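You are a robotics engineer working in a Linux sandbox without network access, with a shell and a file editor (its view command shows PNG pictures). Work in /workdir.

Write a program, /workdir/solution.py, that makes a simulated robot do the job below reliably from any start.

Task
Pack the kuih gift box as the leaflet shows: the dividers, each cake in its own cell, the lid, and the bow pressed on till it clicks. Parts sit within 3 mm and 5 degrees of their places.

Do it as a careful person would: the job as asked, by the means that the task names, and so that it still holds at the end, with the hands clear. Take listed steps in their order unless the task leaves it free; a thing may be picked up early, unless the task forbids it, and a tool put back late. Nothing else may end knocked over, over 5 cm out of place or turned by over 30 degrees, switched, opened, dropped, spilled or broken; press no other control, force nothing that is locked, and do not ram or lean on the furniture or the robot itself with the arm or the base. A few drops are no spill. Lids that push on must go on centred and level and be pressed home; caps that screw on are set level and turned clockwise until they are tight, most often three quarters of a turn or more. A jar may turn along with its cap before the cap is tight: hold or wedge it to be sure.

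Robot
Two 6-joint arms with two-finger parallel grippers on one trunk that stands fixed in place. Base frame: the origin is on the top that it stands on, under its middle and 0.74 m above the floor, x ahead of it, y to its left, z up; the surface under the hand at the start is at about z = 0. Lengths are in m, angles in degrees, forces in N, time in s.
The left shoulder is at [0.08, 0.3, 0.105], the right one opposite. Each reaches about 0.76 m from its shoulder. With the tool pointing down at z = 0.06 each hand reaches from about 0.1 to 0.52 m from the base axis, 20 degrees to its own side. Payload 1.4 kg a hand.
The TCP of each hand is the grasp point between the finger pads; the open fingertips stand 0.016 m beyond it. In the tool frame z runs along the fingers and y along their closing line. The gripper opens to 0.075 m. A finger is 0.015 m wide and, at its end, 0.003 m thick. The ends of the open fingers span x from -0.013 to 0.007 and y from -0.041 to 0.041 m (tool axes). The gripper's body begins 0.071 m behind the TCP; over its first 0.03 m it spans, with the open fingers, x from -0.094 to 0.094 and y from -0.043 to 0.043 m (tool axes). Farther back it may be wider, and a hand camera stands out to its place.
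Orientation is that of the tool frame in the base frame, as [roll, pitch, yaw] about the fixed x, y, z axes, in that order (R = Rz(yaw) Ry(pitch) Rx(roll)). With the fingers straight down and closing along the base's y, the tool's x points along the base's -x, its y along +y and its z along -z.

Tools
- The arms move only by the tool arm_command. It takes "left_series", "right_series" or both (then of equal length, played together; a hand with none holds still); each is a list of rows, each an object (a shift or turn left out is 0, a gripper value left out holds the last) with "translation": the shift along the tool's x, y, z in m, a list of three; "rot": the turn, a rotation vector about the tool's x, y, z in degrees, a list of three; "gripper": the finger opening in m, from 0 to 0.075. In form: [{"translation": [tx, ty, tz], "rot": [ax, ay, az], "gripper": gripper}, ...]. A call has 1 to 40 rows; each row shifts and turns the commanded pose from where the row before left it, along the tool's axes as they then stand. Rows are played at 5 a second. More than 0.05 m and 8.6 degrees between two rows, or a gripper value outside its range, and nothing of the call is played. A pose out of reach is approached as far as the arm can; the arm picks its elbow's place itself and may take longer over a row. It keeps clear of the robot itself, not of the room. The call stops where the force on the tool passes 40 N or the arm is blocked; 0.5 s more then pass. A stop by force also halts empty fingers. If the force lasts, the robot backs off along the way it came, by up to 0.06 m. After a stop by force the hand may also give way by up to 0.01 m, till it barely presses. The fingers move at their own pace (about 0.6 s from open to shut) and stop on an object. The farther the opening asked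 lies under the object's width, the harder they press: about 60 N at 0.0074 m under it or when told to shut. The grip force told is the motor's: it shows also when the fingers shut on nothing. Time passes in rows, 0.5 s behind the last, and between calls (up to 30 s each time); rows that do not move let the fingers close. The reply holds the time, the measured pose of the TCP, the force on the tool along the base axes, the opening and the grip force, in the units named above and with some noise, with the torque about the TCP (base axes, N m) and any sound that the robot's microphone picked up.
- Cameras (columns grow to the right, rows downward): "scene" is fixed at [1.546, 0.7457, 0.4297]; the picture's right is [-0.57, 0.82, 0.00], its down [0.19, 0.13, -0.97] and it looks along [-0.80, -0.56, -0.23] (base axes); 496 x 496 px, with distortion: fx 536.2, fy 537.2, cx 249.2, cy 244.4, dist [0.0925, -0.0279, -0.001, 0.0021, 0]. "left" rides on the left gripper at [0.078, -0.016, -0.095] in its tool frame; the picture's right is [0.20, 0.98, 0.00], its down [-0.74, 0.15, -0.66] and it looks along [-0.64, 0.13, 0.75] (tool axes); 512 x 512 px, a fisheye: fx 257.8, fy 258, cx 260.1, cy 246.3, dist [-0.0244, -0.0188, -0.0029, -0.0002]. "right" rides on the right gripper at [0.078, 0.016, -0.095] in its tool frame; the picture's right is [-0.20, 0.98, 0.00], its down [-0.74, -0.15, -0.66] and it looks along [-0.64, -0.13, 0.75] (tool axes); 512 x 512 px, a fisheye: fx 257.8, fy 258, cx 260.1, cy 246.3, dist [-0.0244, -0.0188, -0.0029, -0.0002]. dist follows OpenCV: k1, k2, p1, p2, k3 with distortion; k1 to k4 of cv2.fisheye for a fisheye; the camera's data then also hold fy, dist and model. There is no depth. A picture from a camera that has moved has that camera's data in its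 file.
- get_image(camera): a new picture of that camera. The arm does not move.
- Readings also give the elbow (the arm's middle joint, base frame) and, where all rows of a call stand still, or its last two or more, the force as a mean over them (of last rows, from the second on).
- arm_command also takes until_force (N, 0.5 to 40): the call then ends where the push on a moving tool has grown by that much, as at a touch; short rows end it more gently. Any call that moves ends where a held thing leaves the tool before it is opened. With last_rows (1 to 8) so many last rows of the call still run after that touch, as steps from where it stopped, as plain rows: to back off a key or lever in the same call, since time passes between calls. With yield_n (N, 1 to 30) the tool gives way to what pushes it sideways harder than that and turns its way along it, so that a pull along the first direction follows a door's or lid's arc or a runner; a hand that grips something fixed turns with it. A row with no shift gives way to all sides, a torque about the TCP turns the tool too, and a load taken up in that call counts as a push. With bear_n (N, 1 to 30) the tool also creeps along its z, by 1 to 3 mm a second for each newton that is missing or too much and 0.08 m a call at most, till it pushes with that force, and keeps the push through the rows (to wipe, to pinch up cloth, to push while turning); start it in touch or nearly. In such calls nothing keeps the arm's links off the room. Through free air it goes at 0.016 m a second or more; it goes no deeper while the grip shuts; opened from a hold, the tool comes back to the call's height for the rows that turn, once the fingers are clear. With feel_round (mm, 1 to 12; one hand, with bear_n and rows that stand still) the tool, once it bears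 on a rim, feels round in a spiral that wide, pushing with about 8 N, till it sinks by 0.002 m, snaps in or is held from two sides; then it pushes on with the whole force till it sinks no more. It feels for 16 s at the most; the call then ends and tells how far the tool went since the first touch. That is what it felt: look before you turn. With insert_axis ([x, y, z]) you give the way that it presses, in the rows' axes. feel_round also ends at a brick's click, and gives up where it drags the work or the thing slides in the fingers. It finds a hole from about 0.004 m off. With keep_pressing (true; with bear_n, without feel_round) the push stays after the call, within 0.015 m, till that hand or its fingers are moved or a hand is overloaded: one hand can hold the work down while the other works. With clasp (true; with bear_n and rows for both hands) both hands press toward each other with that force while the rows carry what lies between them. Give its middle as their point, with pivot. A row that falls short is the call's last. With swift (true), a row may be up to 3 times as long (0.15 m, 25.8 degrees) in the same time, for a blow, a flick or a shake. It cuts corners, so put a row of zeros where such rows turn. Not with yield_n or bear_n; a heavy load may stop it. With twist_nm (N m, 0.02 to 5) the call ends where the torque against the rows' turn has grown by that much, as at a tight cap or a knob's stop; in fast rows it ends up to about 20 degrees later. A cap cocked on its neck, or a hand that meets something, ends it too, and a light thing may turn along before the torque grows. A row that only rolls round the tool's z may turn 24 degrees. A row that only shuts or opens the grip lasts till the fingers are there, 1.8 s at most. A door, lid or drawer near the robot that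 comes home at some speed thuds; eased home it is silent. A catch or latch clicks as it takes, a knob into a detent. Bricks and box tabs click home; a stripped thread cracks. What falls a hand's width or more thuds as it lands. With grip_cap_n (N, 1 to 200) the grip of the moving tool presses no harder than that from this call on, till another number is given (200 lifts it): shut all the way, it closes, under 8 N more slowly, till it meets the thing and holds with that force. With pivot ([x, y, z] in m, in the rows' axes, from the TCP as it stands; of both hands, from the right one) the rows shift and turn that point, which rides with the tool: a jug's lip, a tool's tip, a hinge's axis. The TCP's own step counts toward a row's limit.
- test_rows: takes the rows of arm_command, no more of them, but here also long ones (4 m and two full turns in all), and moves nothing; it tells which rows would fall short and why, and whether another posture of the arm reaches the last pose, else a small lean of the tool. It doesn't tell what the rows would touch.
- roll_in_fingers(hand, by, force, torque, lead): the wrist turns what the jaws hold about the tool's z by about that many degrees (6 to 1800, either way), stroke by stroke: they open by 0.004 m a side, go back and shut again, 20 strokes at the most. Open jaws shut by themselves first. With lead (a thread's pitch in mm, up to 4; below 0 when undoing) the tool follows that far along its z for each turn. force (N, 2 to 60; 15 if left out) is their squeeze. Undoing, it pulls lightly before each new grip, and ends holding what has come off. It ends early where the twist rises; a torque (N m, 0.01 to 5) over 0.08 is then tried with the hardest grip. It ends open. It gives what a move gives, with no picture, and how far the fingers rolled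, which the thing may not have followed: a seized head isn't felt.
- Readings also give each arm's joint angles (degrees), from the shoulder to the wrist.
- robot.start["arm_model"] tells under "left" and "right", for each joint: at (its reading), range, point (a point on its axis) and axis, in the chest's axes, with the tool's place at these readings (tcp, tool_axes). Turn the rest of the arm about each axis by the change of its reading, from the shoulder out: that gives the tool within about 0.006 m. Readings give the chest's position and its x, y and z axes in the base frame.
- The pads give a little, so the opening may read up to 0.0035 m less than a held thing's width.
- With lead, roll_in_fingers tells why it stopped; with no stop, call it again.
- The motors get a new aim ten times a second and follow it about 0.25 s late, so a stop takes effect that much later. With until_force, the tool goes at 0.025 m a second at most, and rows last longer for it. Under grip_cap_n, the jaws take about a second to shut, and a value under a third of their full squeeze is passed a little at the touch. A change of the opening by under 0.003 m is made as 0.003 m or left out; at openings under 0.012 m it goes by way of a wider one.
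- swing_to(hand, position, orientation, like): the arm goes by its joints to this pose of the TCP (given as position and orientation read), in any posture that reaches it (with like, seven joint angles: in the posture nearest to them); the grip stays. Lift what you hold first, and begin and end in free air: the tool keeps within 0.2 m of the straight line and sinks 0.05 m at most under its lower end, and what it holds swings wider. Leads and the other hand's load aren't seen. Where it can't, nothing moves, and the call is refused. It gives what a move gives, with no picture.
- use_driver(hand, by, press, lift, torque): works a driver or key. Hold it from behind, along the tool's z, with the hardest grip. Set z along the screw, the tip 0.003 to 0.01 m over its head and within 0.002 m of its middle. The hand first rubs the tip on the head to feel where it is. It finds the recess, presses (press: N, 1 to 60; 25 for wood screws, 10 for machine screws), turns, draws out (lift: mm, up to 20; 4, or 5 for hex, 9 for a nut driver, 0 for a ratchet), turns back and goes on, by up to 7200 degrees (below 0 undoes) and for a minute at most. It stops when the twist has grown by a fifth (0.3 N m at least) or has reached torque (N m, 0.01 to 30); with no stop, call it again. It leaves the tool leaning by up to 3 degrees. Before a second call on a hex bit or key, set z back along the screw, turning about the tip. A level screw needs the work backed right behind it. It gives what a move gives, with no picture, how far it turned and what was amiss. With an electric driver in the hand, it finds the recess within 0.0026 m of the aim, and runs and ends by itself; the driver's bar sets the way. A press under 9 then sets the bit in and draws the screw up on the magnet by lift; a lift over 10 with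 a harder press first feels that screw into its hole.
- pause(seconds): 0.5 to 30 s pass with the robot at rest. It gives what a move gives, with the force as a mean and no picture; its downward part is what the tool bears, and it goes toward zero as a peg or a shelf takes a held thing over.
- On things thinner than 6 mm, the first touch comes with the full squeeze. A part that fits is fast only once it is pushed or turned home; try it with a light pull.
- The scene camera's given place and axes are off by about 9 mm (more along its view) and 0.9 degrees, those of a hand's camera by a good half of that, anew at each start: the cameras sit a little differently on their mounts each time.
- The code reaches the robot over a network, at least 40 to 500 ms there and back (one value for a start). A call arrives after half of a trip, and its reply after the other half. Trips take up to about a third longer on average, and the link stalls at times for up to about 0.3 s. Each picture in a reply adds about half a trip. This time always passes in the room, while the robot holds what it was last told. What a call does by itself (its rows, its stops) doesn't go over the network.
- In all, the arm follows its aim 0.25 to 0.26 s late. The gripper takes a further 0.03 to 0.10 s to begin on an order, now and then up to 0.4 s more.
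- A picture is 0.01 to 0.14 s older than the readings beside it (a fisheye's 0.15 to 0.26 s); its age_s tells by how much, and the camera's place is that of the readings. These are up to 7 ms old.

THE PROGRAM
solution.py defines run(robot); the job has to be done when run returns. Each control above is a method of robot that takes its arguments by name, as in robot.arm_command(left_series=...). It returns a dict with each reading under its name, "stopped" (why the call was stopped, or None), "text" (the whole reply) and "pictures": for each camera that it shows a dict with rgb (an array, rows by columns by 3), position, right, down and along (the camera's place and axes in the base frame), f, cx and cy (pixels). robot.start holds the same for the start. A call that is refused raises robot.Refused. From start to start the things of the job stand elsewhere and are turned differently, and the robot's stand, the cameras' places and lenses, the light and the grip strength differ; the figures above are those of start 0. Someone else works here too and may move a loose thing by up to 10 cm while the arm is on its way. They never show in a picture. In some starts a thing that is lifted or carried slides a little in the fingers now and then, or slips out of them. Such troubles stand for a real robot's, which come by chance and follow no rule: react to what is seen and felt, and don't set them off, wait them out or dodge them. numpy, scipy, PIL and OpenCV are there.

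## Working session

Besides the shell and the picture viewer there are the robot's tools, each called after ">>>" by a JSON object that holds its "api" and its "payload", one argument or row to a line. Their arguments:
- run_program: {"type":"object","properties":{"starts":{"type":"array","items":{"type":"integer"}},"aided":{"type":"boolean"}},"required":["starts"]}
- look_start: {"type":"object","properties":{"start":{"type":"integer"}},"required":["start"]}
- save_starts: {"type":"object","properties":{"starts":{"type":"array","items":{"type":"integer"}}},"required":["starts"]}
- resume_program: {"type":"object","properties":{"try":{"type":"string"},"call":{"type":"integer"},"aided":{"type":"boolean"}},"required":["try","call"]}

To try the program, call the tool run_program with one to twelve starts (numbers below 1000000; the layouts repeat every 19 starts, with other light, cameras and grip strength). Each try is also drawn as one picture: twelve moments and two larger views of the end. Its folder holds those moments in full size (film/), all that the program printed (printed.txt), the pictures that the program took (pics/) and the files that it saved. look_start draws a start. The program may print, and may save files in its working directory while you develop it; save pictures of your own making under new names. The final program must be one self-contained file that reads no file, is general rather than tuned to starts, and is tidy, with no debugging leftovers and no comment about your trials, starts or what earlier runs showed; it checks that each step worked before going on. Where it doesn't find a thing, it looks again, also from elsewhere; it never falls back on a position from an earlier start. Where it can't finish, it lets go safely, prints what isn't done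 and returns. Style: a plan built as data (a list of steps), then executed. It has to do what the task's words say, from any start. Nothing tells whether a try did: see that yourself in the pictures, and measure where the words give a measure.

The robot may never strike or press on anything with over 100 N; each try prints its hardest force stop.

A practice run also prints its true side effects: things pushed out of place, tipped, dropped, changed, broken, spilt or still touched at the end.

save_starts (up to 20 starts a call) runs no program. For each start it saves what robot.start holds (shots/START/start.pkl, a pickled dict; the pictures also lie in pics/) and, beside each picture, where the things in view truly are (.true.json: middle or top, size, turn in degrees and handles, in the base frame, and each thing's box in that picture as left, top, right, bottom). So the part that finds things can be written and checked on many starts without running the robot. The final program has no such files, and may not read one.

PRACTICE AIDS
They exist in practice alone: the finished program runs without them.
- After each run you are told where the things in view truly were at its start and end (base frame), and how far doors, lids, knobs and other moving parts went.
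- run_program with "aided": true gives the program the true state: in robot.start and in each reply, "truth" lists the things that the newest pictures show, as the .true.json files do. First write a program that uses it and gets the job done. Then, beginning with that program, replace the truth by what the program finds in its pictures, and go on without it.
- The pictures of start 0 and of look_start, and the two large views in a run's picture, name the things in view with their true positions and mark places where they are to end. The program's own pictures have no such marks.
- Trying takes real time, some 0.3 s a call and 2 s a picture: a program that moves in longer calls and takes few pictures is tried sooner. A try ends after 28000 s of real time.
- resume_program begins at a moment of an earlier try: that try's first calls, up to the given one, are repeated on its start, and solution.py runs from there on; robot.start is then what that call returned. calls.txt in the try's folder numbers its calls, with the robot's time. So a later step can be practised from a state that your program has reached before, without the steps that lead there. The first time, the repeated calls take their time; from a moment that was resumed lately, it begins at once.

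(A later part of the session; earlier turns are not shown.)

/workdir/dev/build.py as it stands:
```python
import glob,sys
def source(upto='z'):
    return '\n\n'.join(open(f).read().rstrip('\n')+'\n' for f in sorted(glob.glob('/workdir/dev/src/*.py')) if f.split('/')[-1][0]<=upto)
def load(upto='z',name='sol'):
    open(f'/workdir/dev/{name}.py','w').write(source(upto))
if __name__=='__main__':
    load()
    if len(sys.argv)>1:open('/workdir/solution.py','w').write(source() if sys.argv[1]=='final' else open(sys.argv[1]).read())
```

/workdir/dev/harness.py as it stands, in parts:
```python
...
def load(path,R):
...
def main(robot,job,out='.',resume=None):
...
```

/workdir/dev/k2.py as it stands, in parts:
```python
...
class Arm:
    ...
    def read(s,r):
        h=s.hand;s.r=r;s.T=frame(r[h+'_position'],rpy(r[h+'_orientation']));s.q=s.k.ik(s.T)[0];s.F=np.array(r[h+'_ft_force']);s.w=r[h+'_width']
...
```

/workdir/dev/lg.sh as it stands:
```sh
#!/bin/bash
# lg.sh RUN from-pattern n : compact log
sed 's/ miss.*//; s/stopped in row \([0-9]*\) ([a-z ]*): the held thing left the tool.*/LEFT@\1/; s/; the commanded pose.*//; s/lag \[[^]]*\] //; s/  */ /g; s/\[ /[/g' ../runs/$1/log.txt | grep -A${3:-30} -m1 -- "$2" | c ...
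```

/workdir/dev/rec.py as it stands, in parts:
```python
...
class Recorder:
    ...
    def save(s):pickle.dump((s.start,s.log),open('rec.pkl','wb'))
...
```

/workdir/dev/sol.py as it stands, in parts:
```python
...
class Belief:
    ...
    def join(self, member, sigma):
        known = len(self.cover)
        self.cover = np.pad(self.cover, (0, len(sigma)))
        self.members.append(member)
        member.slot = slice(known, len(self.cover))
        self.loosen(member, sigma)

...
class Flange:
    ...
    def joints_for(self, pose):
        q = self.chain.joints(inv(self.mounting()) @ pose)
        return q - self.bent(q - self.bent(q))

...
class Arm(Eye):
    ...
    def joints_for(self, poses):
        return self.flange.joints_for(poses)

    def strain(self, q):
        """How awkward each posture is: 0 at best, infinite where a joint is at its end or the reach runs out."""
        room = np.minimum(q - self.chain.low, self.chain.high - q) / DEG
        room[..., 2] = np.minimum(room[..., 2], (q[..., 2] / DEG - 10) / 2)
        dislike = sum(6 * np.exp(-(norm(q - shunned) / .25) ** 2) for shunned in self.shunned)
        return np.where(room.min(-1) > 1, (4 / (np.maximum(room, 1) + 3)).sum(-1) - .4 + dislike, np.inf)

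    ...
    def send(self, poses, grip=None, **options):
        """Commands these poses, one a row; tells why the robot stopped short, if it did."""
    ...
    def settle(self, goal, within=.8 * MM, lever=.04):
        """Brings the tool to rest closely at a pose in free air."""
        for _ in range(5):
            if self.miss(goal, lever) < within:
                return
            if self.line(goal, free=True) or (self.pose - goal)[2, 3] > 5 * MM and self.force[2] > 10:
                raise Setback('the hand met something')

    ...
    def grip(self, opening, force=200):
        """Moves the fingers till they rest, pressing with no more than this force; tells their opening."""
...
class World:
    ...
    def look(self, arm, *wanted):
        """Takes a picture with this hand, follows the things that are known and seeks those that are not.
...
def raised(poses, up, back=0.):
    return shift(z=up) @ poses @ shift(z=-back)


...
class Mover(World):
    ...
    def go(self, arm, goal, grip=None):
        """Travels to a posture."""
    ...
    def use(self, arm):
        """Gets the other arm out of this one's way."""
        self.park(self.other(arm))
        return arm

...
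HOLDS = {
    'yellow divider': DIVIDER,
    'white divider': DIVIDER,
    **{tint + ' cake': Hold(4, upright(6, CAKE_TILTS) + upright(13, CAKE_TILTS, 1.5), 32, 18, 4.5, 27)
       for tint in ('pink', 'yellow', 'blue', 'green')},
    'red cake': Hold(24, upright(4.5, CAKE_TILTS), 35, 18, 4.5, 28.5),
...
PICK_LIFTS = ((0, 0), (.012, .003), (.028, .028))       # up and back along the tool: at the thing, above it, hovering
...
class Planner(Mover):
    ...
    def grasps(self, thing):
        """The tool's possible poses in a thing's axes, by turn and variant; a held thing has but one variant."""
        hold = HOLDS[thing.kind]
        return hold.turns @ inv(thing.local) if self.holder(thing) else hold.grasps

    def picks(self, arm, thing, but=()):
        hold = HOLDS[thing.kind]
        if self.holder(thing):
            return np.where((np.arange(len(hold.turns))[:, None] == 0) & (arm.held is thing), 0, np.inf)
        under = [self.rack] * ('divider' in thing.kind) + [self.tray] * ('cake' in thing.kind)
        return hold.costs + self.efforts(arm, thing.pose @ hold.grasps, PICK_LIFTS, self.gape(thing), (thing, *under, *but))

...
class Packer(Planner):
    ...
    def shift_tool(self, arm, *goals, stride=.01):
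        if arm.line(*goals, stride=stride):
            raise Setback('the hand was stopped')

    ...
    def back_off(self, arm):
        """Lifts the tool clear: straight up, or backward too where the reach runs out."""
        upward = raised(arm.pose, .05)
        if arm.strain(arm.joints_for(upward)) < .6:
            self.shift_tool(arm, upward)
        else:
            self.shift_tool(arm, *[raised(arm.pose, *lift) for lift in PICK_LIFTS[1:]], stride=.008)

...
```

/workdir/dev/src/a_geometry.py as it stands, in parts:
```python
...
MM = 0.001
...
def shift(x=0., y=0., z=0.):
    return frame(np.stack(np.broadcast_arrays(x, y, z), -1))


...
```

```bash
cd /workdir/dev; cat > xg.py <<'E'
import sys;sys.path.insert(0,'/workdir/dev')
from harness import *
CAP=3;SQ=2.5
def job(W):
    cakes=[t for t in W.things if t.family=='cake'];rows=[]
    for t in W.things:t.seen=t.seen or -2
    for i,thing in enumerate(cakes):
      try:
        hold=HOLDS[thing.kind];c=[(W.picks(a,thing),a) for a in W.arms];p,arm=min(c,key=lambda x:x[0].min());grasp=hold.grasps[np.unravel_index(p.argmin(),p.shape)]
        sq=SQ+.6*('red' in thing.kind)
        W.go(W.use(arm), arm.joints_for(raised(thing.pose @ grasp, *PICK_LIFTS[-1])), grip=hold.width + hold.spare)
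        W.look(arm, thing)
        W.shift_tool(arm, raised(thing.pose @ grasp, *PICK_LIFTS[1]))
        arm.settle(thing.pose @ grasp, MM * (1 + arm.strain(arm.q)))
        dead=0;mine=[];aim=arm.aim;up=lambda *z:shift(z=np.array(z)*MM)@aim
        for rep in range(36):
            pre=14+(rep*.7+i)%4
            arm.send(up(3,3,3),grip=hold.width+pre*MM,grip_cap_n=CAP);w0=arm.opening
            r0=arm.send(up(0),grip=hold.width-sq*MM,grip_cap_n=CAP);w1=arm.opening
            time.sleep(1.8)
            r=arm.send(up(4,8,8,4,0))
            mine.append((i,rep,round(pre,1),round((w0-hold.width)*1e3,1),round((w1-hold.width)*1e3,1),round((hold.width-arm.opening)*1e3,1),arm.squeeze,int(bool(r0)),int(bool(r))))
            dead=dead+1 if arm.squeeze<.35 else 0
            if dead>2:break
        arm.grip(hold.width+hold.spare,CAP)
        W.back_off(arm);rows+=mine
        print(thing.kind[:3],arm.side[0],len(mine),*([m[2:] for m in mine[-5:-1]] if dead>2 else []))
      except Setback as e:print(thing.kind,e)
    np.save('rows.npy',np.array(rows))
def run(robot):main(robot,job,resume='028_start0/ck_0.pkl')
E
python3 build.py xg.py; sed -n 1,60p src/a_geometry.py | grep -n "def shift" -A6; cat rec.py | head -40
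```

```text
36:def shift(x=0., y=0., z=0.):
37-    return frame(np.stack(np.broadcast_arrays(x, y, z), -1))
38-
39-
40-def flat(x, y, yaw=0., z=0.):
41-    return shift(x, y, z) @ about(2, yaw)
42-
"""dev only: records every reply, so that a try can be replayed offline."""
import pickle,time,traceback,numpy as np,cv2
class Recorder:
    def __init__(s,robot):s.robot=robot;s.start=robot.start;s.Refused=robot.Refused;s.log=[];s.truth={}
    def __getattr__(s,name):
        def call(**kw):
            r=getattr(s.robot,name)(**kw);s.log.append((name,kw,r));return r
        return call
    def save(s):pickle.dump((s.start,s.log),open('rec.pkl','wb'))
class Replay:
    class Refused(Exception):pass
    class End(BaseException):pass
    def __init__(s,path):s.start,s.log=pickle.load(open(path,'rb'));s.n=0
    def __getattr__(s,name):
        def call(**kw):
            if s.n>=len(s.log) or s.log[s.n][0]!=name:raise Replay.End(s.n)
            s.n+=1;return s.log[s.n-1][2]
        return call
```

>>> {"api": "resume_program", "payload": {
  "try": "028_start0",
  "call": 22,
  "aided": true
}}

```text
start 0: the program ran to its end; ended at 1029 s after 519 calls; force stops 0; side effects: kuih piece2 broken; kuih piece3 broken; kuih piece4 broken; kuih piece5 broken; kuih piece6 broken; kuih piece7 broken; picture: runs/044_start0/film.png
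truly, at the start (base frame, m): gift box middle [0.498, -0.01, 0.019], turned 57.0 degrees; yellow divider middle [0.761, 0.117, 0.017], turned 171.0 degrees; yellow divider middle [0.756, 0.085, 0.017], turned 171.0 degrees; white divider middle [0.751, 0.054, 0.017], turned 171.0 degrees; white divider middle [0.747, 0.022, 0.017], turned 171.0 degrees; yellow tapioca cake middle [0.202, 0.043, 0.018], turned 179.0 degrees; pink layer cake middle [0.263, 0.113, 0.018], turned -174.0 degrees; blue rice cake middle [0.136, 0.038, 0.018], turned -178.0 degrees; green rice cake middle [0.268, 0.048, 0.018], turned -171.0 degrees; red bean cake middle [0.131, 0.104, 0.017], turned -175.0 degrees; green rice cake middle [0.272, -0.018, 0.018], turned -179.0 degrees; blue rice cake middle [0.141, -0.028, 0.018], turned -172.0 degrees; pink layer cake middle [0.197, 0.109, 0.018], turned -176.0 degrees; yellow tapioca cake middle [0.207, -0.023, 0.018], turned -180.0 degrees; clear lid middle [0.78, -0.131, 0.016], turned -177.0 degrees; ribbon bow middle [0.137, -0.168, 0.018], turned -165.0 degrees
truly, at the end (base frame, m): gift box middle [0.498, -0.01, 0.019], turned 57.0 degrees; yellow divider middle [0.761, 0.117, 0.017], turned 171.0 degrees; yellow divider middle [0.756, 0.085, 0.017], turned 171.0 degrees; white divider middle [0.751, 0.054, 0.017], turned 171.0 degrees; white divider middle [0.747, 0.022, 0.017], turned 171.0 degrees; yellow tapioca cake middle [0.201, 0.038, 0.018], turned 179.0 degrees; pink layer cake middle [0.263, 0.108, 0.018], turned -174.0 degrees; blue rice cake middle [0.136, 0.039, 0.018], turned -178.0 degrees; green rice cake middle [0.268, 0.047, 0.018], turned -171.0 degrees; red bean cake middle [0.132, 0.104, 0.017], turned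 -177.0 degrees; green rice cake middle [0.273, -0.018, 0.018], turned -179.0 degrees; blue rice cake middle [0.14, -0.029, 0.018], turned -172.0 degrees; pink layer cake middle [0.196, 0.107, 0.018], turned -176.0 degrees; yellow tapioca cake middle [0.205, -0.023, 0.018], turned 180.0 degrees; clear lid middle [0.78, -0.131, 0.016], turned -177.0 degrees; ribbon bow middle [0.137, -0.168, 0.018], turned -165.0 degrees
red l 3 (14.0, 13.6, -1.7, 3.3, 0.0, 0, 1) (14.7, 14.6, -3.3, 3.3, 0.0, 0, 0)
pin l 36
yel r 31 (14.2, 13.8, 1.0, 2.2, 0.2, 0, 0) (14.9, 15.0, -3.5, 3.8, 0.8, 0, 0) (15.6, 16.0, -1.9, 1.9, 0.1, 0, 0) (16.3, 16.0, 7.0, 2.2, 0.0, 0, 0)
blu l 4 (17.0, 17.0, 1.0, 4.2, 2.8, 0, 0) (17.7, 17.9, 7.7, 2.6, 0.1, 0, 0) (14.4, 14.7, 3.5, 1.9, 0.1, 0, 0)
gre r 5 (14.0, 13.8, -1.9, 2.2, 0.0, 0, 1) (14.7, 14.7, -1.3, 3.8, 1.5, 0, 0) (15.4, 15.0, 5.1, 3.8, 0.1, 0, 0) (16.1, 16.0, 6.1, 2.9, 0.1, 0, 0)
pin l 11 (15.2, 15.0, 5.1, 3.5, 1.9, 0, 0) (15.9, 15.7, -0.6, 2.2, 1.0, 0, 0) (16.6, 16.6, 0.6, 2.6, 0.1, 0, 0) (17.3, 17.6, 7.7, 1.3, 0.0, 0, 0)
yel l 36
blu l 22 (16.9, 17.3, 4.2, 1.9, 1.6, 0, 0) (17.6, 17.9, -0.6, 3.5, 2.3, 0, 0) (14.3, 14.4, -1.0, 2.6, 0.1, 0, 1) (15.0, 15.4, -0.6, 3.8, 0.1, 0, 0)
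gre l 3 (14.0, 14.4, 1.3, 2.9, 0.0, 0, 1) (14.7, 15.0, -1.0, 3.8, 0.1, 0, 0)
real 1166s cpu 8s looks 18 calls 541
```

```bash
cd /workdir/dev; python3 -c "
import numpy as np
r=np.load('../runs/044_start0/rows.npy')
for i in range(9):
    m=r[r[:,0]==i];print(i,' '.join('%.1f/%.1f%s'%(x[5],x[6],'!'*int(x[8])+'*'*int(x[7])) for x in m))
"; W=130 ./lg.sh 044_start0 "look 10 " 16
```

```text
0 3.3/0.0! 3.3/0.0 3.3/0.2
1 2.9/1.9 2.6/1.1 2.6/0.4 2.9/1.7 3.5/2.4 3.8/2.1 3.2/2.3 2.9/2.0 2.6/1.6 3.8/3.1 4.2/2.6 3.8/2.4 3.2/2.1 2.9/0.9 4.2/2.8 3.5/2.3 3.8/2.9 3.5/2.1 2.9/1.9 2.6/0.7 3.8/2.9 3.5/2.3 3.8/2.1 3.2/2.2 2.2/2.0 2.6/1.8 3.8/2.1 3.5/2.2 3.8/2.4 3.2/1.9 2.9/2.3 4.2/2.8 3.5/2.0 3.8/2.7 3.5/2.6 2.9/2.2
2 3.5/1.7 2.2/1.1 3.8/2.6 3.8/2.7 3.5/2.3 2.9/1.8 2.6/1.5 3.8/2.5 2.6/1.6 3.2/1.6 3.8/2.4 3.2/2.1 3.2/1.5 3.8/2.5 3.5/1.4 2.9/1.6 3.5/2.3 2.2/1.0 2.6/0.6 4.2/1.0 2.2/0.4 3.8/1.6 3.8/1.9 2.6/1.7 2.6/0.1 4.2/1.7 2.2/0.2 3.8/0.8 1.9/0.1 2.2/0.0 2.2/0.0
3 4.2/2.8 2.6/0.1 1.9/0.1 3.8/0.1
4 2.2/0.0! 3.8/1.5 3.8/0.1 2.9/0.1 1.9/0.1
5 4.2/2.4! 2.9/2.0 2.6/1.6 3.8/2.5 3.5/2.4 3.8/2.5 3.5/1.9 2.2/1.0 2.6/0.1 1.3/0.0 2.6/0.1
6 3.8/2.9 4.2/1.9 3.8/1.9 3.8/2.3 3.5/1.8 2.9/1.8 2.6/3.7 2.2/1.2 3.5/2.6 3.8/2.3 3.5/2.6 2.9/1.7 2.6/1.8 3.2/2.0 3.8/2.2 3.8/2.1! 2.6/3.2 2.9/2.7 2.6/1.3 3.8/2.3 4.2/2.8 3.8/3.1 3.2/1.9 2.9/1.5 4.2/2.6 3.5/2.3 2.9/2.5 3.2/1.5 2.9/1.2 2.6/1.0 3.8/2.5 3.5/2.3 2.9/1.3 3.5/2.2 2.9/1.5 2.6/1.9
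7 2.2/1.0 3.8/2.6 1.9/2.9 0.3/2.8 2.9/0.9 2.6/2.5 3.8/2.4 3.5/2.5 2.9/1.8 4.2/2.7 2.6/2.4 2.6/0.7 3.8/2.5 4.2/3.1 3.5/2.0 2.9/1.6 2.6/1.5 1.9/1.6 3.5/2.3 2.6/0.1! 3.8/0.1 3.8/0.0
8 2.9/0.0! 3.8/0.1 3.8/0.0
look 10 left rc:100/154/1807/106 
 26 t46 l 6 p [128.5 108.1 37.9] F [2.4 0. 0.3] w52.8 g0.1 
 27 t47 l 4 p [128.8 108. 22.9] F [-0.2 -0.4 1.5] w52.8 g0.2 
 28 t48 l 3 p [129.3 108.8 22.8] F [-0.4 -0.5 -1.4] w48.6 g0.1 
 29 t49 l 1 p [129.8 108.6 22.9] F [0.3 -2.7 1.1] w33.3 g3.3 
 30 t52 l 5 p [129.5 108.6 22.8] F [-0.3 -0.2 0. ] w31.7 g0.0 LEFT@1
 31 t53 l 3 p [129.1 109.4 23. ] F [-0.5 -0.2 -1.3] w49.6 g0.0 
 32 t55 l 1 p [129.8 108.9 22.5] F [0.3 -3.9 0.8] w31.7 g0.0 
 33 t58 l 5 p [129.9 108.5 24.1] F [-0.8 0.4 0.8] w31.7 g0.0 
 34 t59 l 3 p [129.8 108.7 23.4] F [-0.5 0.3 -1.2] w50.6 g0.1 
 35 t61 l 1 p [129.3 109.1 22.4] F [-1.5 1.9 -0.4] w33.6 g0.0 
 36 t64 l 5 p [129.5 108.2 24.3] F [-0.1 0.4 0.5] w31.7 g0.2 
 37 t65 l 2 p [129.7 107.9 23.8] F [-0. -0.3 1. ] w52.5 g0.2 
 38 t67 l 8 p [129.2 107.9 74.1] F [2.5 0.4 -4.7] w52.5 g0.1 
 39 t70 l 9 p [261.8 124.8 79.9] F [-3.1 1.4 -1.7] w48.6 g0.0 
look 11 left pc:77/198/2627/117 
 41 t72 l 7 p [263.8 119.3 40.9] F [0.4 0.6 0.3] w48.6 g0.1 
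```

```bash
cd /workdir/dev; python3 - <<'E'
s=open('xg.py').read()
a=s.index('        for rep in range(36):');b=s.index('        arm.grip(hold.width+hold.spare,CAP)')
s=s[:a]+'''        for rep in range(24):
            pre=6+(rep*.7+i)%3;cap=(1,1.5,2)[i%3]
            arm.send(up(0,0),grip=hold.width+pre*MM,grip_cap_n=200);w0=arm.opening
            r0=arm.send(up(*[0]*6),grip=0,grip_cap_n=cap);w1=arm.opening;g1=arm.squeeze
            r=arm.send(up(4,8,8,4,0))
            mine.append((i,rep,round(pre,1),g1,round((hold.width-w1)*1e3,1),round((hold.width-arm.opening)*1e3,1),arm.squeeze,int(bool(r0)),int(bool(r))))
            dead=dead+1 if mine[-1][5]>7 else 0
            if dead>2:break
'''+s[b:]
s=s.replace("*([m[2:] for m in mine[-5:-1]] if dead>2 else [])","cap,' '.join('%.1f/%.1f%s'%(x[5],x[6],'!'*int(x[8])+'*'*int(x[7])) for x in mine)")
open('xg.py','w').write(s)
E
python3 build.py xg.py
```

```text
(no output)
```

>>> {"api": "resume_program", "payload": {
  "try": "028_start0",
  "call": 22
}}

```text
start 0: the program ran to its end; ended at 1248 s after 695 calls; force stops 0; side effects: kuih piece0 broken; kuih piece1 broken; kuih piece5 broken; picture: runs/045_start0/film.png
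truly, at the start (base frame, m): gift box middle [0.498, -0.01, 0.019], turned 57.0 degrees; yellow divider middle [0.761, 0.117, 0.017], turned 171.0 degrees; yellow divider middle [0.756, 0.085, 0.017], turned 171.0 degrees; white divider middle [0.751, 0.054, 0.017], turned 171.0 degrees; white divider middle [0.747, 0.022, 0.017], turned 171.0 degrees; yellow tapioca cake middle [0.202, 0.043, 0.018], turned 179.0 degrees; pink layer cake middle [0.263, 0.113, 0.018], turned -174.0 degrees; blue rice cake middle [0.136, 0.038, 0.018], turned -178.0 degrees; green rice cake middle [0.268, 0.048, 0.018], turned -171.0 degrees; red bean cake middle [0.131, 0.104, 0.017], turned -175.0 degrees; green rice cake middle [0.272, -0.018, 0.018], turned -179.0 degrees; blue rice cake middle [0.141, -0.028, 0.018], turned -172.0 degrees; pink layer cake middle [0.197, 0.109, 0.018], turned -176.0 degrees; yellow tapioca cake middle [0.207, -0.023, 0.018], turned -180.0 degrees; clear lid middle [0.78, -0.131, 0.016], turned -177.0 degrees; ribbon bow middle [0.137, -0.168, 0.018], turned -165.0 degrees
truly, at the end (base frame, m): gift box middle [0.498, -0.01, 0.019], turned 57.0 degrees; yellow divider middle [0.761, 0.117, 0.017], turned 171.0 degrees; yellow divider middle [0.756, 0.085, 0.017], turned 171.0 degrees; white divider middle [0.751, 0.054, 0.017], turned 171.0 degrees; white divider middle [0.747, 0.022, 0.017], turned 171.0 degrees; yellow tapioca cake middle [0.202, 0.038, 0.018], turned 179.0 degrees; pink layer cake middle [0.264, 0.108, 0.018], turned -174.0 degrees; blue rice cake middle [0.135, 0.039, 0.018], turned -178.0 degrees; green rice cake middle [0.27, 0.044, 0.018], turned -171.0 degrees; red bean cake middle [0.137, 0.098, 0.017], turned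 -174.0 degrees; green rice cake middle [0.273, -0.017, 0.018], turned -179.0 degrees; blue rice cake middle [0.142, -0.034, 0.018], turned -172.0 degrees; pink layer cake middle [0.197, 0.104, 0.018], turned -176.0 degrees; yellow tapioca cake middle [0.205, -0.019, 0.018], turned -180.0 degrees; clear lid middle [0.78, -0.131, 0.016], turned -177.0 degrees; ribbon bow middle [0.137, -0.168, 0.018], turned -165.0 degrees
red l 24 1 5.9/3.3 6.2/4.3 2.4/0.9 5.9/3.6 4.6/2.2 3.3/1.0 3.0/1.4 4.3/1.7 6.2/2.8 3.0/1.4 2.7/0.5 2.7/1.0 5.2/2.5 4.6/2.4 3.3/1.6 5.6/3.4 6.2/3.9 4.6/1.9 2.7/0.3 2.4/1.3 2.4/0.3 5.9/3.3 4.6/2.3 2.4/0.9
pin l 24 1.5 2.9/1.7 1.6/0.7 5.8/4.8 3.2/1.8 2.9/1.6 2.6/1.1 5.4/4.9 5.4/4.3 2.9/1.8 2.6/1.9 5.8/5.1 5.8/5.2 3.2/1.9 2.9/0.9 9.6/5.6 7.0/1.9 6.4/3.5 9.6/5.8 6.4/2.7 7.0/1.9 6.7/2.6 6.1/3.4 9.6/5.6 8.6/3.7
yel r 24 2 5.1/4.2 5.4/4.3 2.9/1.7 2.6/0.7 6.1/6.4 2.9/1.3 3.2/1.2 2.9/1.8 5.1/4.1 3.5/2.0 3.2/1.9 2.9/0.9 2.6/1.4 5.8/4.4 5.4/4.6 3.2/1.5 5.4/4.4 5.4/4.4 5.4/4.2 3.2/2.0 2.9/1.7 5.8/4.8 5.8/4.7 3.2/1.9
blu l 24 1 1.0/0.8 1.9/1.0 2.6/1.8 0.3/1.6 0.0/1.6 1.9/0.7 1.6/0.9 2.2/2.0 1.0/0.8 0.6/1.0 2.2/1.4 1.0/1.9 1.0/1.4 4.2/3.0 0.0/1.3 1.0/1.3 0.3/2.4 1.3/0.8 2.2/1.2 2.6/1.7 1.6/1.2 1.0/2.4 2.9/1.6 2.2/2.5
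gre r 17 1.5 4.5/3.5 2.2/1.7 5.4/4.6 1.0/2.8 2.6/1.1 2.2/2.2 1.0/1.9 4.2/6.6 3.5/2.5 1.9/2.8 1.6/3.0 7.0/6.5 3.5/2.4 5.8/3.7 12.8/11.4 9.6/1.5 9.0/1.6
pin l 24 2 3.5/2.4 3.2/1.9 2.9/2.0 2.6/1.0 2.6/1.1 3.8/2.5 0.3/2.4 3.8/2.2 2.6/2.3 3.8/2.2 3.2/1.6 2.9/1.8 2.6/1.0 3.8/3.0 0.6/3.2 3.2/1.7 2.6/2.7 5.1/4.4 3.8/2.4 3.2/2.6 5.4/4.5 5.4/4.6 4.8/3.7 0.3/2.6
yel l 24 1 1.0/2.0 1.6/2.9 2.2/1.6 2.2/1.3 4.5/3.2 0.6/1.0 2.2/1.3 1.0/0.5 0.6/2.4 4.5/3.0 2.6/1.1 2.2/1.0 9.0/14.7 6.1/1.6 6.1/1.0 4.8/2.1 4.5/1.2 8.3/3.7 5.8/1.5 4.8/1.1 4.2/2.3 9.0/15.9 9.6/1.5 8.3/1.3
blu l 24 1.5 2.9/1.4 5.8/5.5 1.6/1.9 3.2/1.9 2.9/1.8 2.6/1.8 5.1/3.4 4.5/2.8 0.0/1.9 1.3/2.2 1.9/2.9 0.6/2.1 2.6/0.9 2.9/1.9 5.8/4.9 1.3/2.5 0.3/2.6 2.9/1.1 2.6/0.8 5.8/4.8 3.2/2.6 2.9/2.0 2.6/2.1 4.8/3.1
gre l 24 2 6.4/6.5 3.8/2.4 4.8/3.5 2.6/1.3 6.1/6.6 3.8/2.0 3.2/1.3 2.9/1.1 2.6/1.1 5.4/4.4 3.2/1.8 2.6/1.8 2.6/1.3 5.4/4.9 5.4/3.9 2.9/1.7 2.6/1.5 5.8/4.4 5.4/4.5 6.1/6.6 5.4/4.0 5.4/4.3 3.8/2.4 3.2/2.3
real 1293s cpu 9s looks 18 calls 717
```

```bash
cd /workdir/dev; python3 - <<'E'
s=open('xg.py').read()
a=s.index('        for rep in range(24):');b=s.index('        arm.grip(hold.width+hold.spare,CAP)')
s=s[:a]+'''        for rep in range(24):
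            pre=(4,7)[rep%2];cap=(3.2,4,4.8)[i%3]
            arm.send(up(0,0),grip=hold.width+pre*MM,grip_cap_n=200);w0=arm.opening
            r0=arm.send(up(0,0),grip=hold.width-cap*MM);w1=arm.opening;g1=arm.squeeze
            r=arm.send(up(6,6,0))
            mine.append((i,rep,round(pre,1),g1,round((hold.width-w1)*1e3,1),round((hold.width-arm.opening)*1e3,1),arm.squeeze,int(bool(r0)),int(bool(r))))
            dead=dead+1 if arm.squeeze<.5 else 0
            if dead>2:break
'''+s[b:]
open('xg.py','w').write(s)
E
python3 build.py xg.py
```

```text
(no output)
```

>>> {"api": "resume_program", "payload": {
  "try": "028_start0",
  "call": 22
}}

```text
start 0: the program ran to its end; ended at 590 s after 411 calls; force stops 0; side effects: kuih piece0 broken; kuih piece1 broken; kuih piece2 broken; kuih piece3 broken; kuih piece4 broken; kuih piece5 broken; picture: runs/046_start0/film.png
truly, at the start (base frame, m): gift box middle [0.498, -0.01, 0.019], turned 57.0 degrees; yellow divider middle [0.761, 0.117, 0.017], turned 171.0 degrees; yellow divider middle [0.756, 0.085, 0.017], turned 171.0 degrees; white divider middle [0.751, 0.054, 0.017], turned 171.0 degrees; white divider middle [0.747, 0.022, 0.017], turned 171.0 degrees; yellow tapioca cake middle [0.202, 0.043, 0.018], turned 179.0 degrees; pink layer cake middle [0.263, 0.113, 0.018], turned -174.0 degrees; blue rice cake middle [0.136, 0.038, 0.018], turned -178.0 degrees; green rice cake middle [0.268, 0.048, 0.018], turned -171.0 degrees; red bean cake middle [0.131, 0.104, 0.017], turned -175.0 degrees; green rice cake middle [0.272, -0.018, 0.018], turned -179.0 degrees; blue rice cake middle [0.141, -0.028, 0.018], turned -172.0 degrees; pink layer cake middle [0.197, 0.109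, 0.018], turned -176.0 degrees; yellow tapioca cake middle [0.207, -0.023, 0.018], turned -180.0 degrees; clear lid middle [0.78, -0.131, 0.016], turned -177.0 degrees; ribbon bow middle [0.137, -0.168, 0.018], turned -165.0 degrees
truly, at the end (base frame, m): gift box middle [0.498, -0.01, 0.019], turned 57.0 degrees; yellow divider middle [0.761, 0.117, 0.017], turned 171.0 degrees; yellow divider middle [0.756, 0.085, 0.017], turned 171.0 degrees; white divider middle [0.751, 0.054, 0.017], turned 171.0 degrees; white divider middle [0.747, 0.022, 0.017], turned 171.0 degrees; yellow tapioca cake middle [0.201, 0.043, 0.018], turned 179.0 degrees; pink layer cake middle [0.263, 0.109, 0.018], turned -174.0 degrees; blue rice cake middle [0.137, 0.039, 0.018], turned -178.0 degrees; green rice cake middle [0.267, 0.042, 0.018], turned -171.0 degrees; red bean cake middle [0.132, 0.104, 0.017], turned -175.0 degrees; green rice cake middle [0.271, -0.016, 0.018], turned -180.0 degrees; blue rice cake middle [0.141, -0.03, 0.018], turned -172.0 degrees; pink layer cake middle [0.198, 0.102, 0.018], turned -176.0 degrees; yellow tapioca cake middle [0.204, -0.017, 0.018], turned -179.0 degrees; clear lid middle [0.78, -0.131, 0.016], turned -177.0 degrees; ribbon bow middle [0.137, -0.168, 0.018], turned -165.0 degrees
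red l 4 3.2 3.0/1.6 3.0/0.1* 3.0/0.1 3.0/0.0
pin l 24 4 5.8/4.4* 4.8/3.6* 5.4/4.0* 3.8/2.1* 5.8/4.8* 5.4/4.5* 3.8/2.5* 3.5/2.7 5.1/4.2* 3.8/2.4 5.4/4.3 3.8/2.2* 3.5/2.0 5.1/4.6* 3.8/2.4 5.1/3.7* 3.5/2.1 5.1/3.8* 3.5/1.7 5.1/4.3* 3.8/2.9 4.8/4.4 4.2/0.0* 4.2/0.1
yel r 24 4.8 4.5/3.5 6.1/5.6* 4.5/3.4 5.8/4.8* 6.1/6.0* 4.5/3.6 6.1/5.3* 4.5/2.9 6.1/5.7* 4.5/3.1 6.1/5.6* 4.5/3.9 6.1/5.7* 4.5/2.3 6.1/5.7* 4.5/2.1 5.4/4.4* 6.1/5.1* 4.5/2.8 5.8/5.5* 4.2/3.0 5.4/4.5* 5.4/5.0* 6.1/5.8*
blu l 6 3.2 2.9/1.5 4.5/3.0* 3.2/2.4* 2.9/0.0 2.9/0.0 2.9/0.0
gre r 8 4 3.8/1.9 4.8/3.6* 5.8/4.6* 5.4/3.9* 3.8/2.2* 4.2/0.0* 4.2/0.0 4.2/0.0
pin l 24 4.8 4.5/2.7 6.1/4.9* 4.5/3.2 6.1/5.3* 4.5/3.4* 6.4/5.6* 5.4/3.0* 5.4/4.0* 5.8/4.1* 4.5/2.6 5.8/3.9* 6.1/5.0* 4.8/2.8* 4.5/2.3 5.1/2.8* 4.8/2.4* 4.2/2.6 6.1/4.8* 4.5/2.5 6.4/4.6* 5.8/4.2* 5.1/0.1* 5.1/0.1 5.1/0.0
yel l 4 3.2 5.1/4.3* 3.5/0.1 3.5/0.0 3.5/0.2
blu r 4 4 3.8/1.5* 4.2/0.2* 4.2/0.1 4.2/0.0
gre l 14 4.8 6.1/5.9* 4.5/3.4 6.1/5.4* 4.5/3.0 6.1/5.9* 4.5/3.3 5.8/4.9* -5.1/0.8* 4.5/0.1 4.5/0.4 4.8/12.9 5.1/0.1 5.1/0.0 5.1/0.0
real 521s cpu 8s looks 18 calls 433
```

```bash
cd /workdir/dev; python3 - <<'E'
s=open('xg.py').read()
a=s.index('        for rep in range(24):');b=s.index('        arm.grip(hold.width+hold.spare,CAP)')
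s=s[:a]+'''        for rep in range(36):
            pre=6+rep%6*.5;cap=1
            arm.send(up(0,0),grip=hold.width+pre*MM,grip_cap_n=200);w0=arm.opening
            r0=arm.send(up(*[0]*5),grip=hold.width-sq*MM,grip_cap_n=cap);w1=arm.opening;g1=arm.squeeze
            r=arm.send(up(6,6,0))
            mine.append((i,rep,round(pre,1),g1,round((hold.width-w1)*1e3,1),round((hold.width-arm.opening)*1e3,1),arm.squeeze,int(bool(r0)),int(bool(r))))
            dead=dead+1 if arm.squeeze<.35 else 0
            if dead>2:break
'''+s[b:]
s=s.replace("for x in mine)","for x in mine[-5:] if dead>2)")
open('xg.py','w').write(s)
E
python3 build.py xg.py
cat > rows.py <<'E'
import numpy as np,sys
r=np.load('../runs/%s_start0/rows.npy'%sys.argv[1])
print(len(r),'stops',r[:,7].sum(),r[:,8].sum())
for p in np.unique(r[:,2]):
    m=r[(r[:,2]==p)&(r[:,0]>0)];print(p,len(m),'depth',np.percentile(m[:,5],[0,10,50,90,100]).round(1),'F',np.percentile(m[:,6],[0,10,50,90,100]).round(1),'stops',m[:,7].sum())
print('red',' '.join('%.1f/%.1f'%(x[5],x[6]) for x in r[r[:,0]==0][:12]))
E
```

```text
(no output)
```

>>> {"api": "resume_program", "payload": {
  "try": "028_start0",
  "call": 22
}}

```text
start 0: the program ran to its end; ended at 886 s after 567 calls; force stops 0; side effects: kuih piece0 broken; kuih piece2 broken; kuih piece3 broken; kuih piece4 broken; kuih piece5 broken; kuih piece7 broken; picture: runs/047_start0/film.png
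truly, at the start (base frame, m): gift box middle [0.498, -0.01, 0.019], turned 57.0 degrees; yellow divider middle [0.761, 0.117, 0.017], turned 171.0 degrees; yellow divider middle [0.756, 0.085, 0.017], turned 171.0 degrees; white divider middle [0.751, 0.054, 0.017], turned 171.0 degrees; white divider middle [0.747, 0.022, 0.017], turned 171.0 degrees; yellow tapioca cake middle [0.202, 0.043, 0.018], turned 179.0 degrees; pink layer cake middle [0.263, 0.113, 0.018], turned -174.0 degrees; blue rice cake middle [0.136, 0.038, 0.018], turned -178.0 degrees; green rice cake middle [0.268, 0.048, 0.018], turned -171.0 degrees; red bean cake middle [0.131, 0.104, 0.017], turned -175.0 degrees; green rice cake middle [0.272, -0.018, 0.018], turned -179.0 degrees; blue rice cake middle [0.141, -0.028, 0.018], turned -172.0 degrees; pink layer cake middle [0.197, 0.109, 0.018], turned -176.0 degrees; yellow tapioca cake middle [0.207, -0.023, 0.018], turned -180.0 degrees; clear lid middle [0.78, -0.131, 0.016], turned -177.0 degrees; ribbon bow middle [0.137, -0.168, 0.018], turned -165.0 degrees
truly, at the end (base frame, m): gift box middle [0.498, -0.01, 0.019], turned 57.0 degrees; yellow divider middle [0.761, 0.117, 0.017], turned 171.0 degrees; yellow divider middle [0.756, 0.085, 0.017], turned 171.0 degrees; white divider middle [0.751, 0.054, 0.017], turned 171.0 degrees; white divider middle [0.747, 0.022, 0.017], turned 171.0 degrees; yellow tapioca cake middle [0.2, 0.033, 0.018], turned 180.0 degrees; pink layer cake middle [0.264, 0.105, 0.018], turned -174.0 degrees; blue rice cake middle [0.136, 0.039, 0.018], turned -178.0 degrees; green rice cake middle [0.267, 0.049, 0.018], turned -171.0 degrees; red bean cake middle [0.129, 0.108, 0.017], turned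 172.0 degrees; green rice cake middle [0.272, -0.017, 0.018], turned -179.0 degrees; blue rice cake middle [0.143, -0.037, 0.018], turned -172.0 degrees; pink layer cake middle [0.199, 0.105, 0.018], turned -176.0 degrees; yellow tapioca cake middle [0.208, -0.021, 0.018], turned 180.0 degrees; clear lid middle [0.78, -0.131, 0.016], turned -177.0 degrees; ribbon bow middle [0.137, -0.168, 0.018], turned -165.0 degrees
red l 3 1 2.7/0.0* 3.6/0.0 2.7/0.0
pin l 36 1 
yel r 36 1 
blu l 36 1 
gre r 3 1 2.6/0.0! 3.5/0.0 3.5/0.2
pin l 9 1 2.2/1.5 1.9/1.5 2.2/0.0* 3.2/0.0 3.2/0.0
yel l 26 1 2.6/0.8* 2.2/1.2 2.2/0.1!* 4.2/0.2 3.2/0.1
blu l 9 1 4.2/2.2* 0.6/1.9 2.2/0.1! 3.2/0.0 3.2/0.1
gre l 9 1 2.2/0.0 3.8/0.8 3.8/0.3 3.8/0.1 2.9/0.0
real 801s cpu 8s looks 18 calls 589
```

```bash
cd /workdir/dev; python3 rows.py 047
```

```text
167 stops 18.0 15.0
6.0 30 depth [0.  0.3 1.  2.9 4.2] F [0.  0.2 2.  3.  3.6] stops 2.0
6.5 30 depth [0.  0.  1.6 3.8 4.2] F [0.  0.  2.  2.9 3.4] stops 4.0
7.0 29 depth [0.  0.  2.6 3.3 3.8] F [0.  0.1 1.2 2.7 3.6] stops 6.0
7.5 25 depth [0.6 0.9 2.2 2.6 4.2] F [0.8 1.1 1.9 3.1 3.5] stops 3.0
8.0 25 depth [0.3 0.8 1.6 2.2 4.2] F [0.  0.8 2.  3.  4. ] stops 1.0
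8.5 25 depth [0.  0.6 1.  2.1 3.8] F [0.1 0.8 1.9 3.1 3.2] stops 1.0
red 2.7/0.0 3.6/0.0 2.7/0.0
```

```bash
cd /workdir/dev; cat > xh.py <<'E'
import sys;sys.path.insert(0,'/workdir/dev')
from harness import *
def job(W):
    arm=W.arms[0];aim=arm.aim;up=lambda *z:shift(z=np.array(z)*MM)@aim;rows=[]
    for cap in (1,1,1,1.5,2,2,3,5,7.5):
        arm.send(up(0,0,0),grip=.075,grip_cap_n=200);t0=arm.reply['time'];out=[]
        arm.send(up(4),grip=0,grip_cap_n=cap)
        for k in range(16):
            out.append('%.1f:%.1f'%(arm.reply['time']-t0,arm.opening*1e3))
            if arm.opening<.008:break
            arm.send(up(4*(k%2)))
        print(cap,*out)
def run(robot):main(robot,job,resume='028_start0/ck_0.pkl')
E
python3 build.py xh.py
```

```text
(no output)
```

>>> {"api": "resume_program", "payload": {
  "try": "028_start0",
  "call": 22
}}

```text
start 0: the program ran to its end; ended at 93 s after 50 calls; force stops 0; side effects: none; picture: runs/048_start0/film.png
truly, at the start (base frame, m): gift box middle [0.498, -0.01, 0.019], turned 57.0 degrees; yellow divider middle [0.761, 0.117, 0.017], turned 171.0 degrees; yellow divider middle [0.756, 0.085, 0.017], turned 171.0 degrees; white divider middle [0.751, 0.054, 0.017], turned 171.0 degrees; white divider middle [0.747, 0.022, 0.017], turned 171.0 degrees; yellow tapioca cake middle [0.202, 0.043, 0.018], turned 179.0 degrees; pink layer cake middle [0.263, 0.113, 0.018], turned -174.0 degrees; blue rice cake middle [0.136, 0.038, 0.018], turned -178.0 degrees; green rice cake middle [0.268, 0.048, 0.018], turned -171.0 degrees; red bean cake middle [0.131, 0.104, 0.017], turned -175.0 degrees; green rice cake middle [0.272, -0.018, 0.018], turned -179.0 degrees; blue rice cake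 middle [0.141, -0.028, 0.018], turned -172.0 degrees; pink layer cake middle [0.197, 0.109, 0.018], turned -176.0 degrees; yellow tapioca cake middle [0.207, -0.023, 0.018], turned -180.0 degrees; clear lid middle [0.78, -0.131, 0.016], turned -177.0 degrees; ribbon bow middle [0.137, -0.168, 0.018], turned -165.0 degrees
truly, at the end (base frame, m): gift box middle [0.498, -0.01, 0.019], turned 57.0 degrees; yellow divider middle [0.761, 0.117, 0.017], turned 171.0 degrees; yellow divider middle [0.756, 0.085, 0.017], turned 171.0 degrees; white divider middle [0.751, 0.054, 0.017], turned 171.0 degrees; white divider middle [0.747, 0.022, 0.017], turned 171.0 degrees; yellow tapioca cake middle [0.202, 0.043, 0.018], turned 179.0 degrees; pink layer cake middle [0.263, 0.113, 0.018], turned -174.0 degrees; blue rice cake middle [0.136, 0.038, 0.018], turned -178.0 degrees; green rice cake middle [0.268, 0.048, 0.018], turned -171.0 degrees; red bean cake middle [0.131, 0.104, 0.017], turned -175.0 degrees; green rice cake middle [0.272, -0.018, 0.018], turned -179.0 degrees; blue rice cake middle [0.141, -0.028, 0.018], turned -172.0 degrees; pink layer cake middle [0.197, 0.109, 0.018], turned -176.0 degrees; yellow tapioca cake middle [0.207, -0.023, 0.018], turned -180.0 degrees; clear lid middle [0.78, -0.131, 0.016], turned -177.0 degrees; ribbon bow middle [0.137, -0.168, 0.018], turned -165.0 degrees
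1 0.9:64.6 1.6:52.8 3.2:28.8 4.0:16.6 4.8:0.0
1 1.8:50.9 2.6:39.0 3.4:26.9 4.3:15.0 5.2:0.0
1 1.3:59.5 4.0:17.6 5.0:0.0
1.5 1.0:61.8 2.3:43.8 4.1:14.1 5.0:0.0
2 1.2:59.5 2.1:44.5 4.0:17.6 5.1:0.0
2 1.3:56.0 2.1:44.5 2.9:34.9 3.8:19.8 4.8:0.0
3 0.9:62.7 1.8:47.7 2.8:33.0 3.7:20.5 4.5:7.0
5 1.2:58.6 2.0:46.4 3.0:31.4 3.8:19.5 4.6:5.1
7.5 1.6:54.1 2.3:41.9 3.2:30.1 4.0:17.9 4.7:0.6
real 35s cpu 1s looks 9 calls 72
```

```bash
cd /workdir/dev; python3 -c "
import numpy as np
r=np.load('../runs/045_start0/rows.npy')
lim={1:15,4:15,6:13}
r=np.array([x for x in r if x[0]>0 and x[1]<lim.get(x[0],99)])
for grp,cs in (('cap1',(3,6)),('1.5',(1,4,7)),('2',(2,5,8))):
  m=r[np.isin(r[:,0],cs)];print(grp)
  for a in np.arange(6,9,.5):
    k=m[(m[:,2]>=a)&(m[:,2]<a+.5)];print('  ',a,' '.join('%.1f%s'%(x[5],'' if abs(x[4]-x[5])<.7 else '(%.1f)'%x[4]) for x in k[np.argsort(k[:,5])]))
"
```

```text
cap1
   6.0 0.6 1.0 1.0 2.9 4.2(0.6) 4.5
   6.5 0.0 0.6 1.6 1.9 1.9 2.2
   7.0 1.6 2.2 2.2 2.2 2.2 2.6 2.6 2.6
   7.5 1.0 1.0 1.0 2.2 2.2
   8.0 0.3 0.3 1.0 1.6 2.2 9.0(1.0)
   8.5 0.0 0.6 1.0 1.0 1.3 4.5(0.6)
1.5
   6.0 0.3 1.0 2.6 3.2 3.2 3.2 3.2 3.5
   6.5 0.0 2.6 2.9 2.9 2.9 2.9 2.9 3.5
   7.0 1.3 1.9 2.6 2.6 2.9 2.9 2.9 2.9 4.5(2.2) 5.8(2.6)
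   7.5 1.6 2.2 2.2 2.6 2.6 2.6 5.8 5.8 9.6(6.7) 12.8(7.4)
   8.0 1.0 1.6 1.6 1.9 4.8 5.1(1.3) 5.4 5.4 5.8 5.8 5.8
   8.5 0.6 1.3 4.2(0.6) 4.5 5.4 5.8 7.0(1.3)
2
   6.0 0.3 0.3 2.9 2.9 3.2 3.2 3.2 3.2 3.2 3.2 3.2 3.2 3.2 4.8 6.1
   6.5 2.6 2.9 2.9 2.9 2.9 2.9 3.2 3.2 3.8(0.0)
   7.0 2.6 2.6 2.6 2.6 2.6 2.6 2.6 2.6 2.9 5.4 5.4 5.4
   7.5 2.6 2.6 2.6 5.1 5.1 5.4 5.4 5.4 5.8 5.8 6.1 6.1
   8.0 3.5 3.5 3.8 3.8 3.8 4.8 5.1 5.4 5.4 5.8 5.8 6.4(1.6)
   8.5 0.6 2.9 3.2 3.8 3.8 3.8 3.8 5.4 5.4 5.4 5.4 5.4
```

```bash
cd /workdir/dev; python3 - <<'E'
s=open('xg.py').read()
a=s.index('        for rep in range(36):');b=s.index('        arm.grip(hold.width+hold.spare,CAP)')
s=s[:a]+'''        for rep in range(36):
            pre=(5.7,6,6.3,6.6)[rep%4];cap=(1.5,2)[rep//4%2]
            arm.send(up(0,0),grip=hold.width+pre*MM,grip_cap_n=200);w0=arm.opening
            r0=arm.send(up(*[0]*6),grip=0,grip_cap_n=cap);w1=arm.opening;g1=arm.squeeze
            r=arm.send(up(6,6,6,0))
            mine.append((i,rep,round(pre,1),cap,round((hold.width-w1)*1e3,1),round((hold.width-arm.opening)*1e3,1),arm.squeeze,int(bool(r0)),int(bool(r))))
            dead=mine[-1][5]>8
            if dead:break
'''+s[b:]
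s=s.replace("if dead>2)","if dead)")
open('xg.py','w').write(s)
E
python3 build.py xg.py
cat > rows.py <<'E'
import numpy as np,sys
from collections import Counter
r=np.load('../runs/%s_start0/rows.npy'%sys.argv[1])
print(len(r),'stops',r[:,7].sum(),r[:,8].sum())
for c in np.unique(r[:,3]):
  for p in np.unique(r[:,2]):
    m=r[(r[:,2]==p)&(r[:,0]>0)&(r[:,3]==c)];print(c,p,len(m),np.histogram(m[:,5],[-9,1,2,4,5,6.5,8,30])[0],'late',' '.join('%.1f>%.1f'%(x[4],x[5]) for x in m if abs(x[4]-x[5])>.9))
print('red',' '.join('%.1f'%(x[5]) for x in r[r[:,0]==0]))
E
```

```text
(no output)
```

>>> {"api": "resume_program", "payload": {
  "try": "028_start0",
  "call": 22
}}

```text
start 0: the program ran to its end; ended at 1334 s after 785 calls; force stops 0; side effects: kuih piece0 broken; kuih piece1 broken; kuih piece4 broken; picture: runs/049_start0/film.png
truly, at the start (base frame, m): gift box middle [0.498, -0.01, 0.019], turned 57.0 degrees; yellow divider middle [0.761, 0.117, 0.017], turned 171.0 degrees; yellow divider middle [0.756, 0.085, 0.017], turned 171.0 degrees; white divider middle [0.751, 0.054, 0.017], turned 171.0 degrees; white divider middle [0.747, 0.022, 0.017], turned 171.0 degrees; yellow tapioca cake middle [0.202, 0.043, 0.018], turned 179.0 degrees; pink layer cake middle [0.263, 0.113, 0.018], turned -174.0 degrees; blue rice cake middle [0.136, 0.038, 0.018], turned -178.0 degrees; green rice cake middle [0.268, 0.048, 0.018], turned -171.0 degrees; red bean cake middle [0.131, 0.104, 0.017], turned -175.0 degrees; green rice cake middle [0.272, -0.018, 0.018], turned -179.0 degrees; blue rice cake middle [0.141, -0.028, 0.018], turned -172.0 degrees; pink layer cake middle [0.197, 0.109, 0.018], turned -176.0 degrees; yellow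 tapioca cake middle [0.207, -0.023, 0.018], turned -180.0 degrees; clear lid middle [0.78, -0.131, 0.016], turned -177.0 degrees; ribbon bow middle [0.137, -0.168, 0.018], turned -165.0 degrees
truly, at the end (base frame, m): gift box middle [0.498, -0.01, 0.019], turned 57.0 degrees; yellow divider middle [0.761, 0.117, 0.017], turned 171.0 degrees; yellow divider middle [0.756, 0.085, 0.017], turned 171.0 degrees; white divider middle [0.751, 0.054, 0.017], turned 171.0 degrees; white divider middle [0.747, 0.022, 0.017], turned 171.0 degrees; yellow tapioca cake middle [0.202, 0.042, 0.018], turned 179.0 degrees; pink layer cake middle [0.263, 0.113, 0.018], turned -174.0 degrees; blue rice cake middle [0.14, 0.037, 0.018], turned -178.0 degrees; green rice cake middle [0.268, 0.043, 0.018], turned -171.0 degrees; red bean cake middle [0.137, 0.098, 0.017], turned -173.0 degrees; green rice cake middle [0.271, -0.015, 0.018], turned -179.0 degrees; blue rice cake middle [0.142, -0.037, 0.018], turned -172.0 degrees; pink layer cake middle [0.198, 0.096, 0.018], turned -176.0 degrees; yellow tapioca cake middle [0.207, -0.02, 0.018], turned -180.0 degrees; clear lid middle [0.78, -0.131, 0.016], turned -177.0 degrees; ribbon bow middle [0.137, -0.168, 0.018], turned -165.0 degrees
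red l 23 2 3.3/1.4 3.0/1.4 3.6/1.1 7.2/5.5 10.7/7.0
pin l 1 1.5 9.3/6.8
yel r 36 1.5 
blu l 36 1.5 
gre r 36 1.5 
pin l 36 1.5 
yel l 1 1.5 10.2/6.3
blu l 36 1.5 
gre l 36 1.5 
real 1256s cpu 10s looks 18 calls 807
```

```bash
cd /workdir/dev; python3 rows.py 049
```

```text
241 stops 0.0 0.0
1.5 5.7 32 [ 1  1 14  1 12  1  2] late 7.7>9.3 0.6>4.5 0.6>6.1 1.0>2.6 1.3>3.8 3.8>5.4 1.0>6.7 1.3>5.4
1.5 6.0 30 [ 1  1 19  2  7  0  0] late 1.3>4.8
1.5 6.3 30 [ 2  1 16  3  8  0  0] late 2.2>5.8
1.5 6.6 30 [ 4  2 18  2  3  1  0] late 1.6>5.1 3.2>6.7
2.0 5.7 24 [ 1  0 15  2  6  0  0] late 0.6>5.8 0.6>5.8 0.6>3.5
2.0 6.0 24 [ 1  0 20  0  1  2  0] late 
2.0 6.3 24 [ 0  0 19  0  2  2  1] late 
2.0 6.6 24 [ 1  0 17  2  4  0  0] late 
red 4.6 4.3 3.0 3.0 3.6 5.9 3.3 5.6 5.2 4.6 3.3 3.0 4.6 5.6 3.3 5.6 5.2 4.6 3.3 3.0 3.6 7.2 10.7
```

```bash
cd /workdir/dev; python3 -c "
import pickle
s,L=pickle.load(open('../runs/046_start0/rec.pkl','rb'))
L=[(k,r) for n,k,r in L if n=='arm_command']
out=[];seen=set()
for i,(k,r) in enumerate(L):
    side='left' if 'left_series' in k else 'right';rows=k[side+'_series'];g=rows[0].get('gripper')
    if g and g<.033 and len(rows)==2:
        p=L[i-1][1];n=L[i+1][1]
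        out.append('%.1f>%.1f dt%.1f %.1f/%.1f%s then %.1f/%.1f'%(p[side+'_width']*1e3,g*1e3,r['time']-p['time'],r[side+'_width']*1e3,r[side+'_grip_force'],'*'*bool(r['stopped']),n[side+'_width']*1e3,n[side+'_grip_force']))
        if r['stopped'] and r['stopped'] not in seen:seen.add(r['stopped']);print(r['stopped'])
print('\n'.join(out[:10]+out[24:28]+out[52:64]+out[88:94]))
"
```

```text
stopped in row 2 (left hand): the held thing left the tool; the commanded pose is now the measured one
stopped in row 1 (left hand): the held thing left the tool; the commanded pose is now the measured one
stopped in row 2 (right hand): the held thing left the tool; the commanded pose is now the measured one
stopped in row 1 (right hand): the held thing left the tool; the commanded pose is now the measured one
38.7>31.8 dt1.1 32.0/0.9 then 32.0/1.6
41.9>31.8 dt1.0 30.1/6.0* then 32.0/0.1
39.0>31.8 dt1.1 32.0/0.1 then 32.0/0.1
42.2>31.8 dt1.1 32.0/0.0 then 32.0/0.0
36.2>28.0 dt1.0 26.2/4.5* then 26.2/4.4
39.4>28.0 dt0.9 27.2/2.6* then 27.2/3.6
36.2>28.0 dt1.0 26.6/4.5* then 26.6/4.0
38.7>28.0 dt1.3 28.2/2.4* then 28.2/2.1
36.2>28.0 dt1.0 26.2/4.6* then 26.2/4.8
39.4>28.0 dt1.0 26.6/4.2* then 26.6/4.5
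35.8>28.0 dt1.2 28.5/2.0 then 28.2/2.9
39.4>28.0 dt1.4 27.2/3.8 then 27.2/4.4
36.2>28.0 dt1.7 27.8/0.1* then 27.8/0.0
38.7>28.0 dt1.2 27.8/0.1 then 27.8/0.1
35.8>28.8 dt1.2 29.4/3.2 then 29.1/1.5
39.0>28.8 dt1.0 27.5/3.4* then 27.5/3.0
36.5>28.8 dt1.0 28.8/3.1* then 28.8/2.4
39.0>28.8 dt1.9 29.1/0.1 then 29.1/0.0
35.8>28.8 dt1.1 29.1/0.0 then 29.1/0.0
39.0>28.8 dt1.3 29.1/0.0 then 29.1/0.0
35.8>28.0 dt1.2 28.2/2.0 then 28.2/1.9
39.4>28.0 dt1.0 27.2/3.2* then 27.2/3.6
36.2>28.0 dt1.0 26.2/5.2* then 26.2/4.6
39.4>28.0 dt1.0 26.6/3.9* then 26.6/3.9
35.8>28.0 dt1.0 28.2/2.8* then 28.2/2.2
39.0>28.0 dt1.5 27.8/0.2* then 27.8/0.0
35.8>27.2 dt1.2 26.9/0.0 then 26.9/0.1
39.0>27.2 dt1.2 26.9/0.1 then 26.9/0.0
35.8>28.8 dt1.0 26.9/3.8* then 26.9/4.3
39.0>28.8 dt1.9 28.5/0.1 then 28.5/0.1
36.5>28.8 dt1.2 28.5/0.1 then 28.5/0.0
39.4>28.8 dt1.2 28.5/0.1 then 28.5/0.2
```

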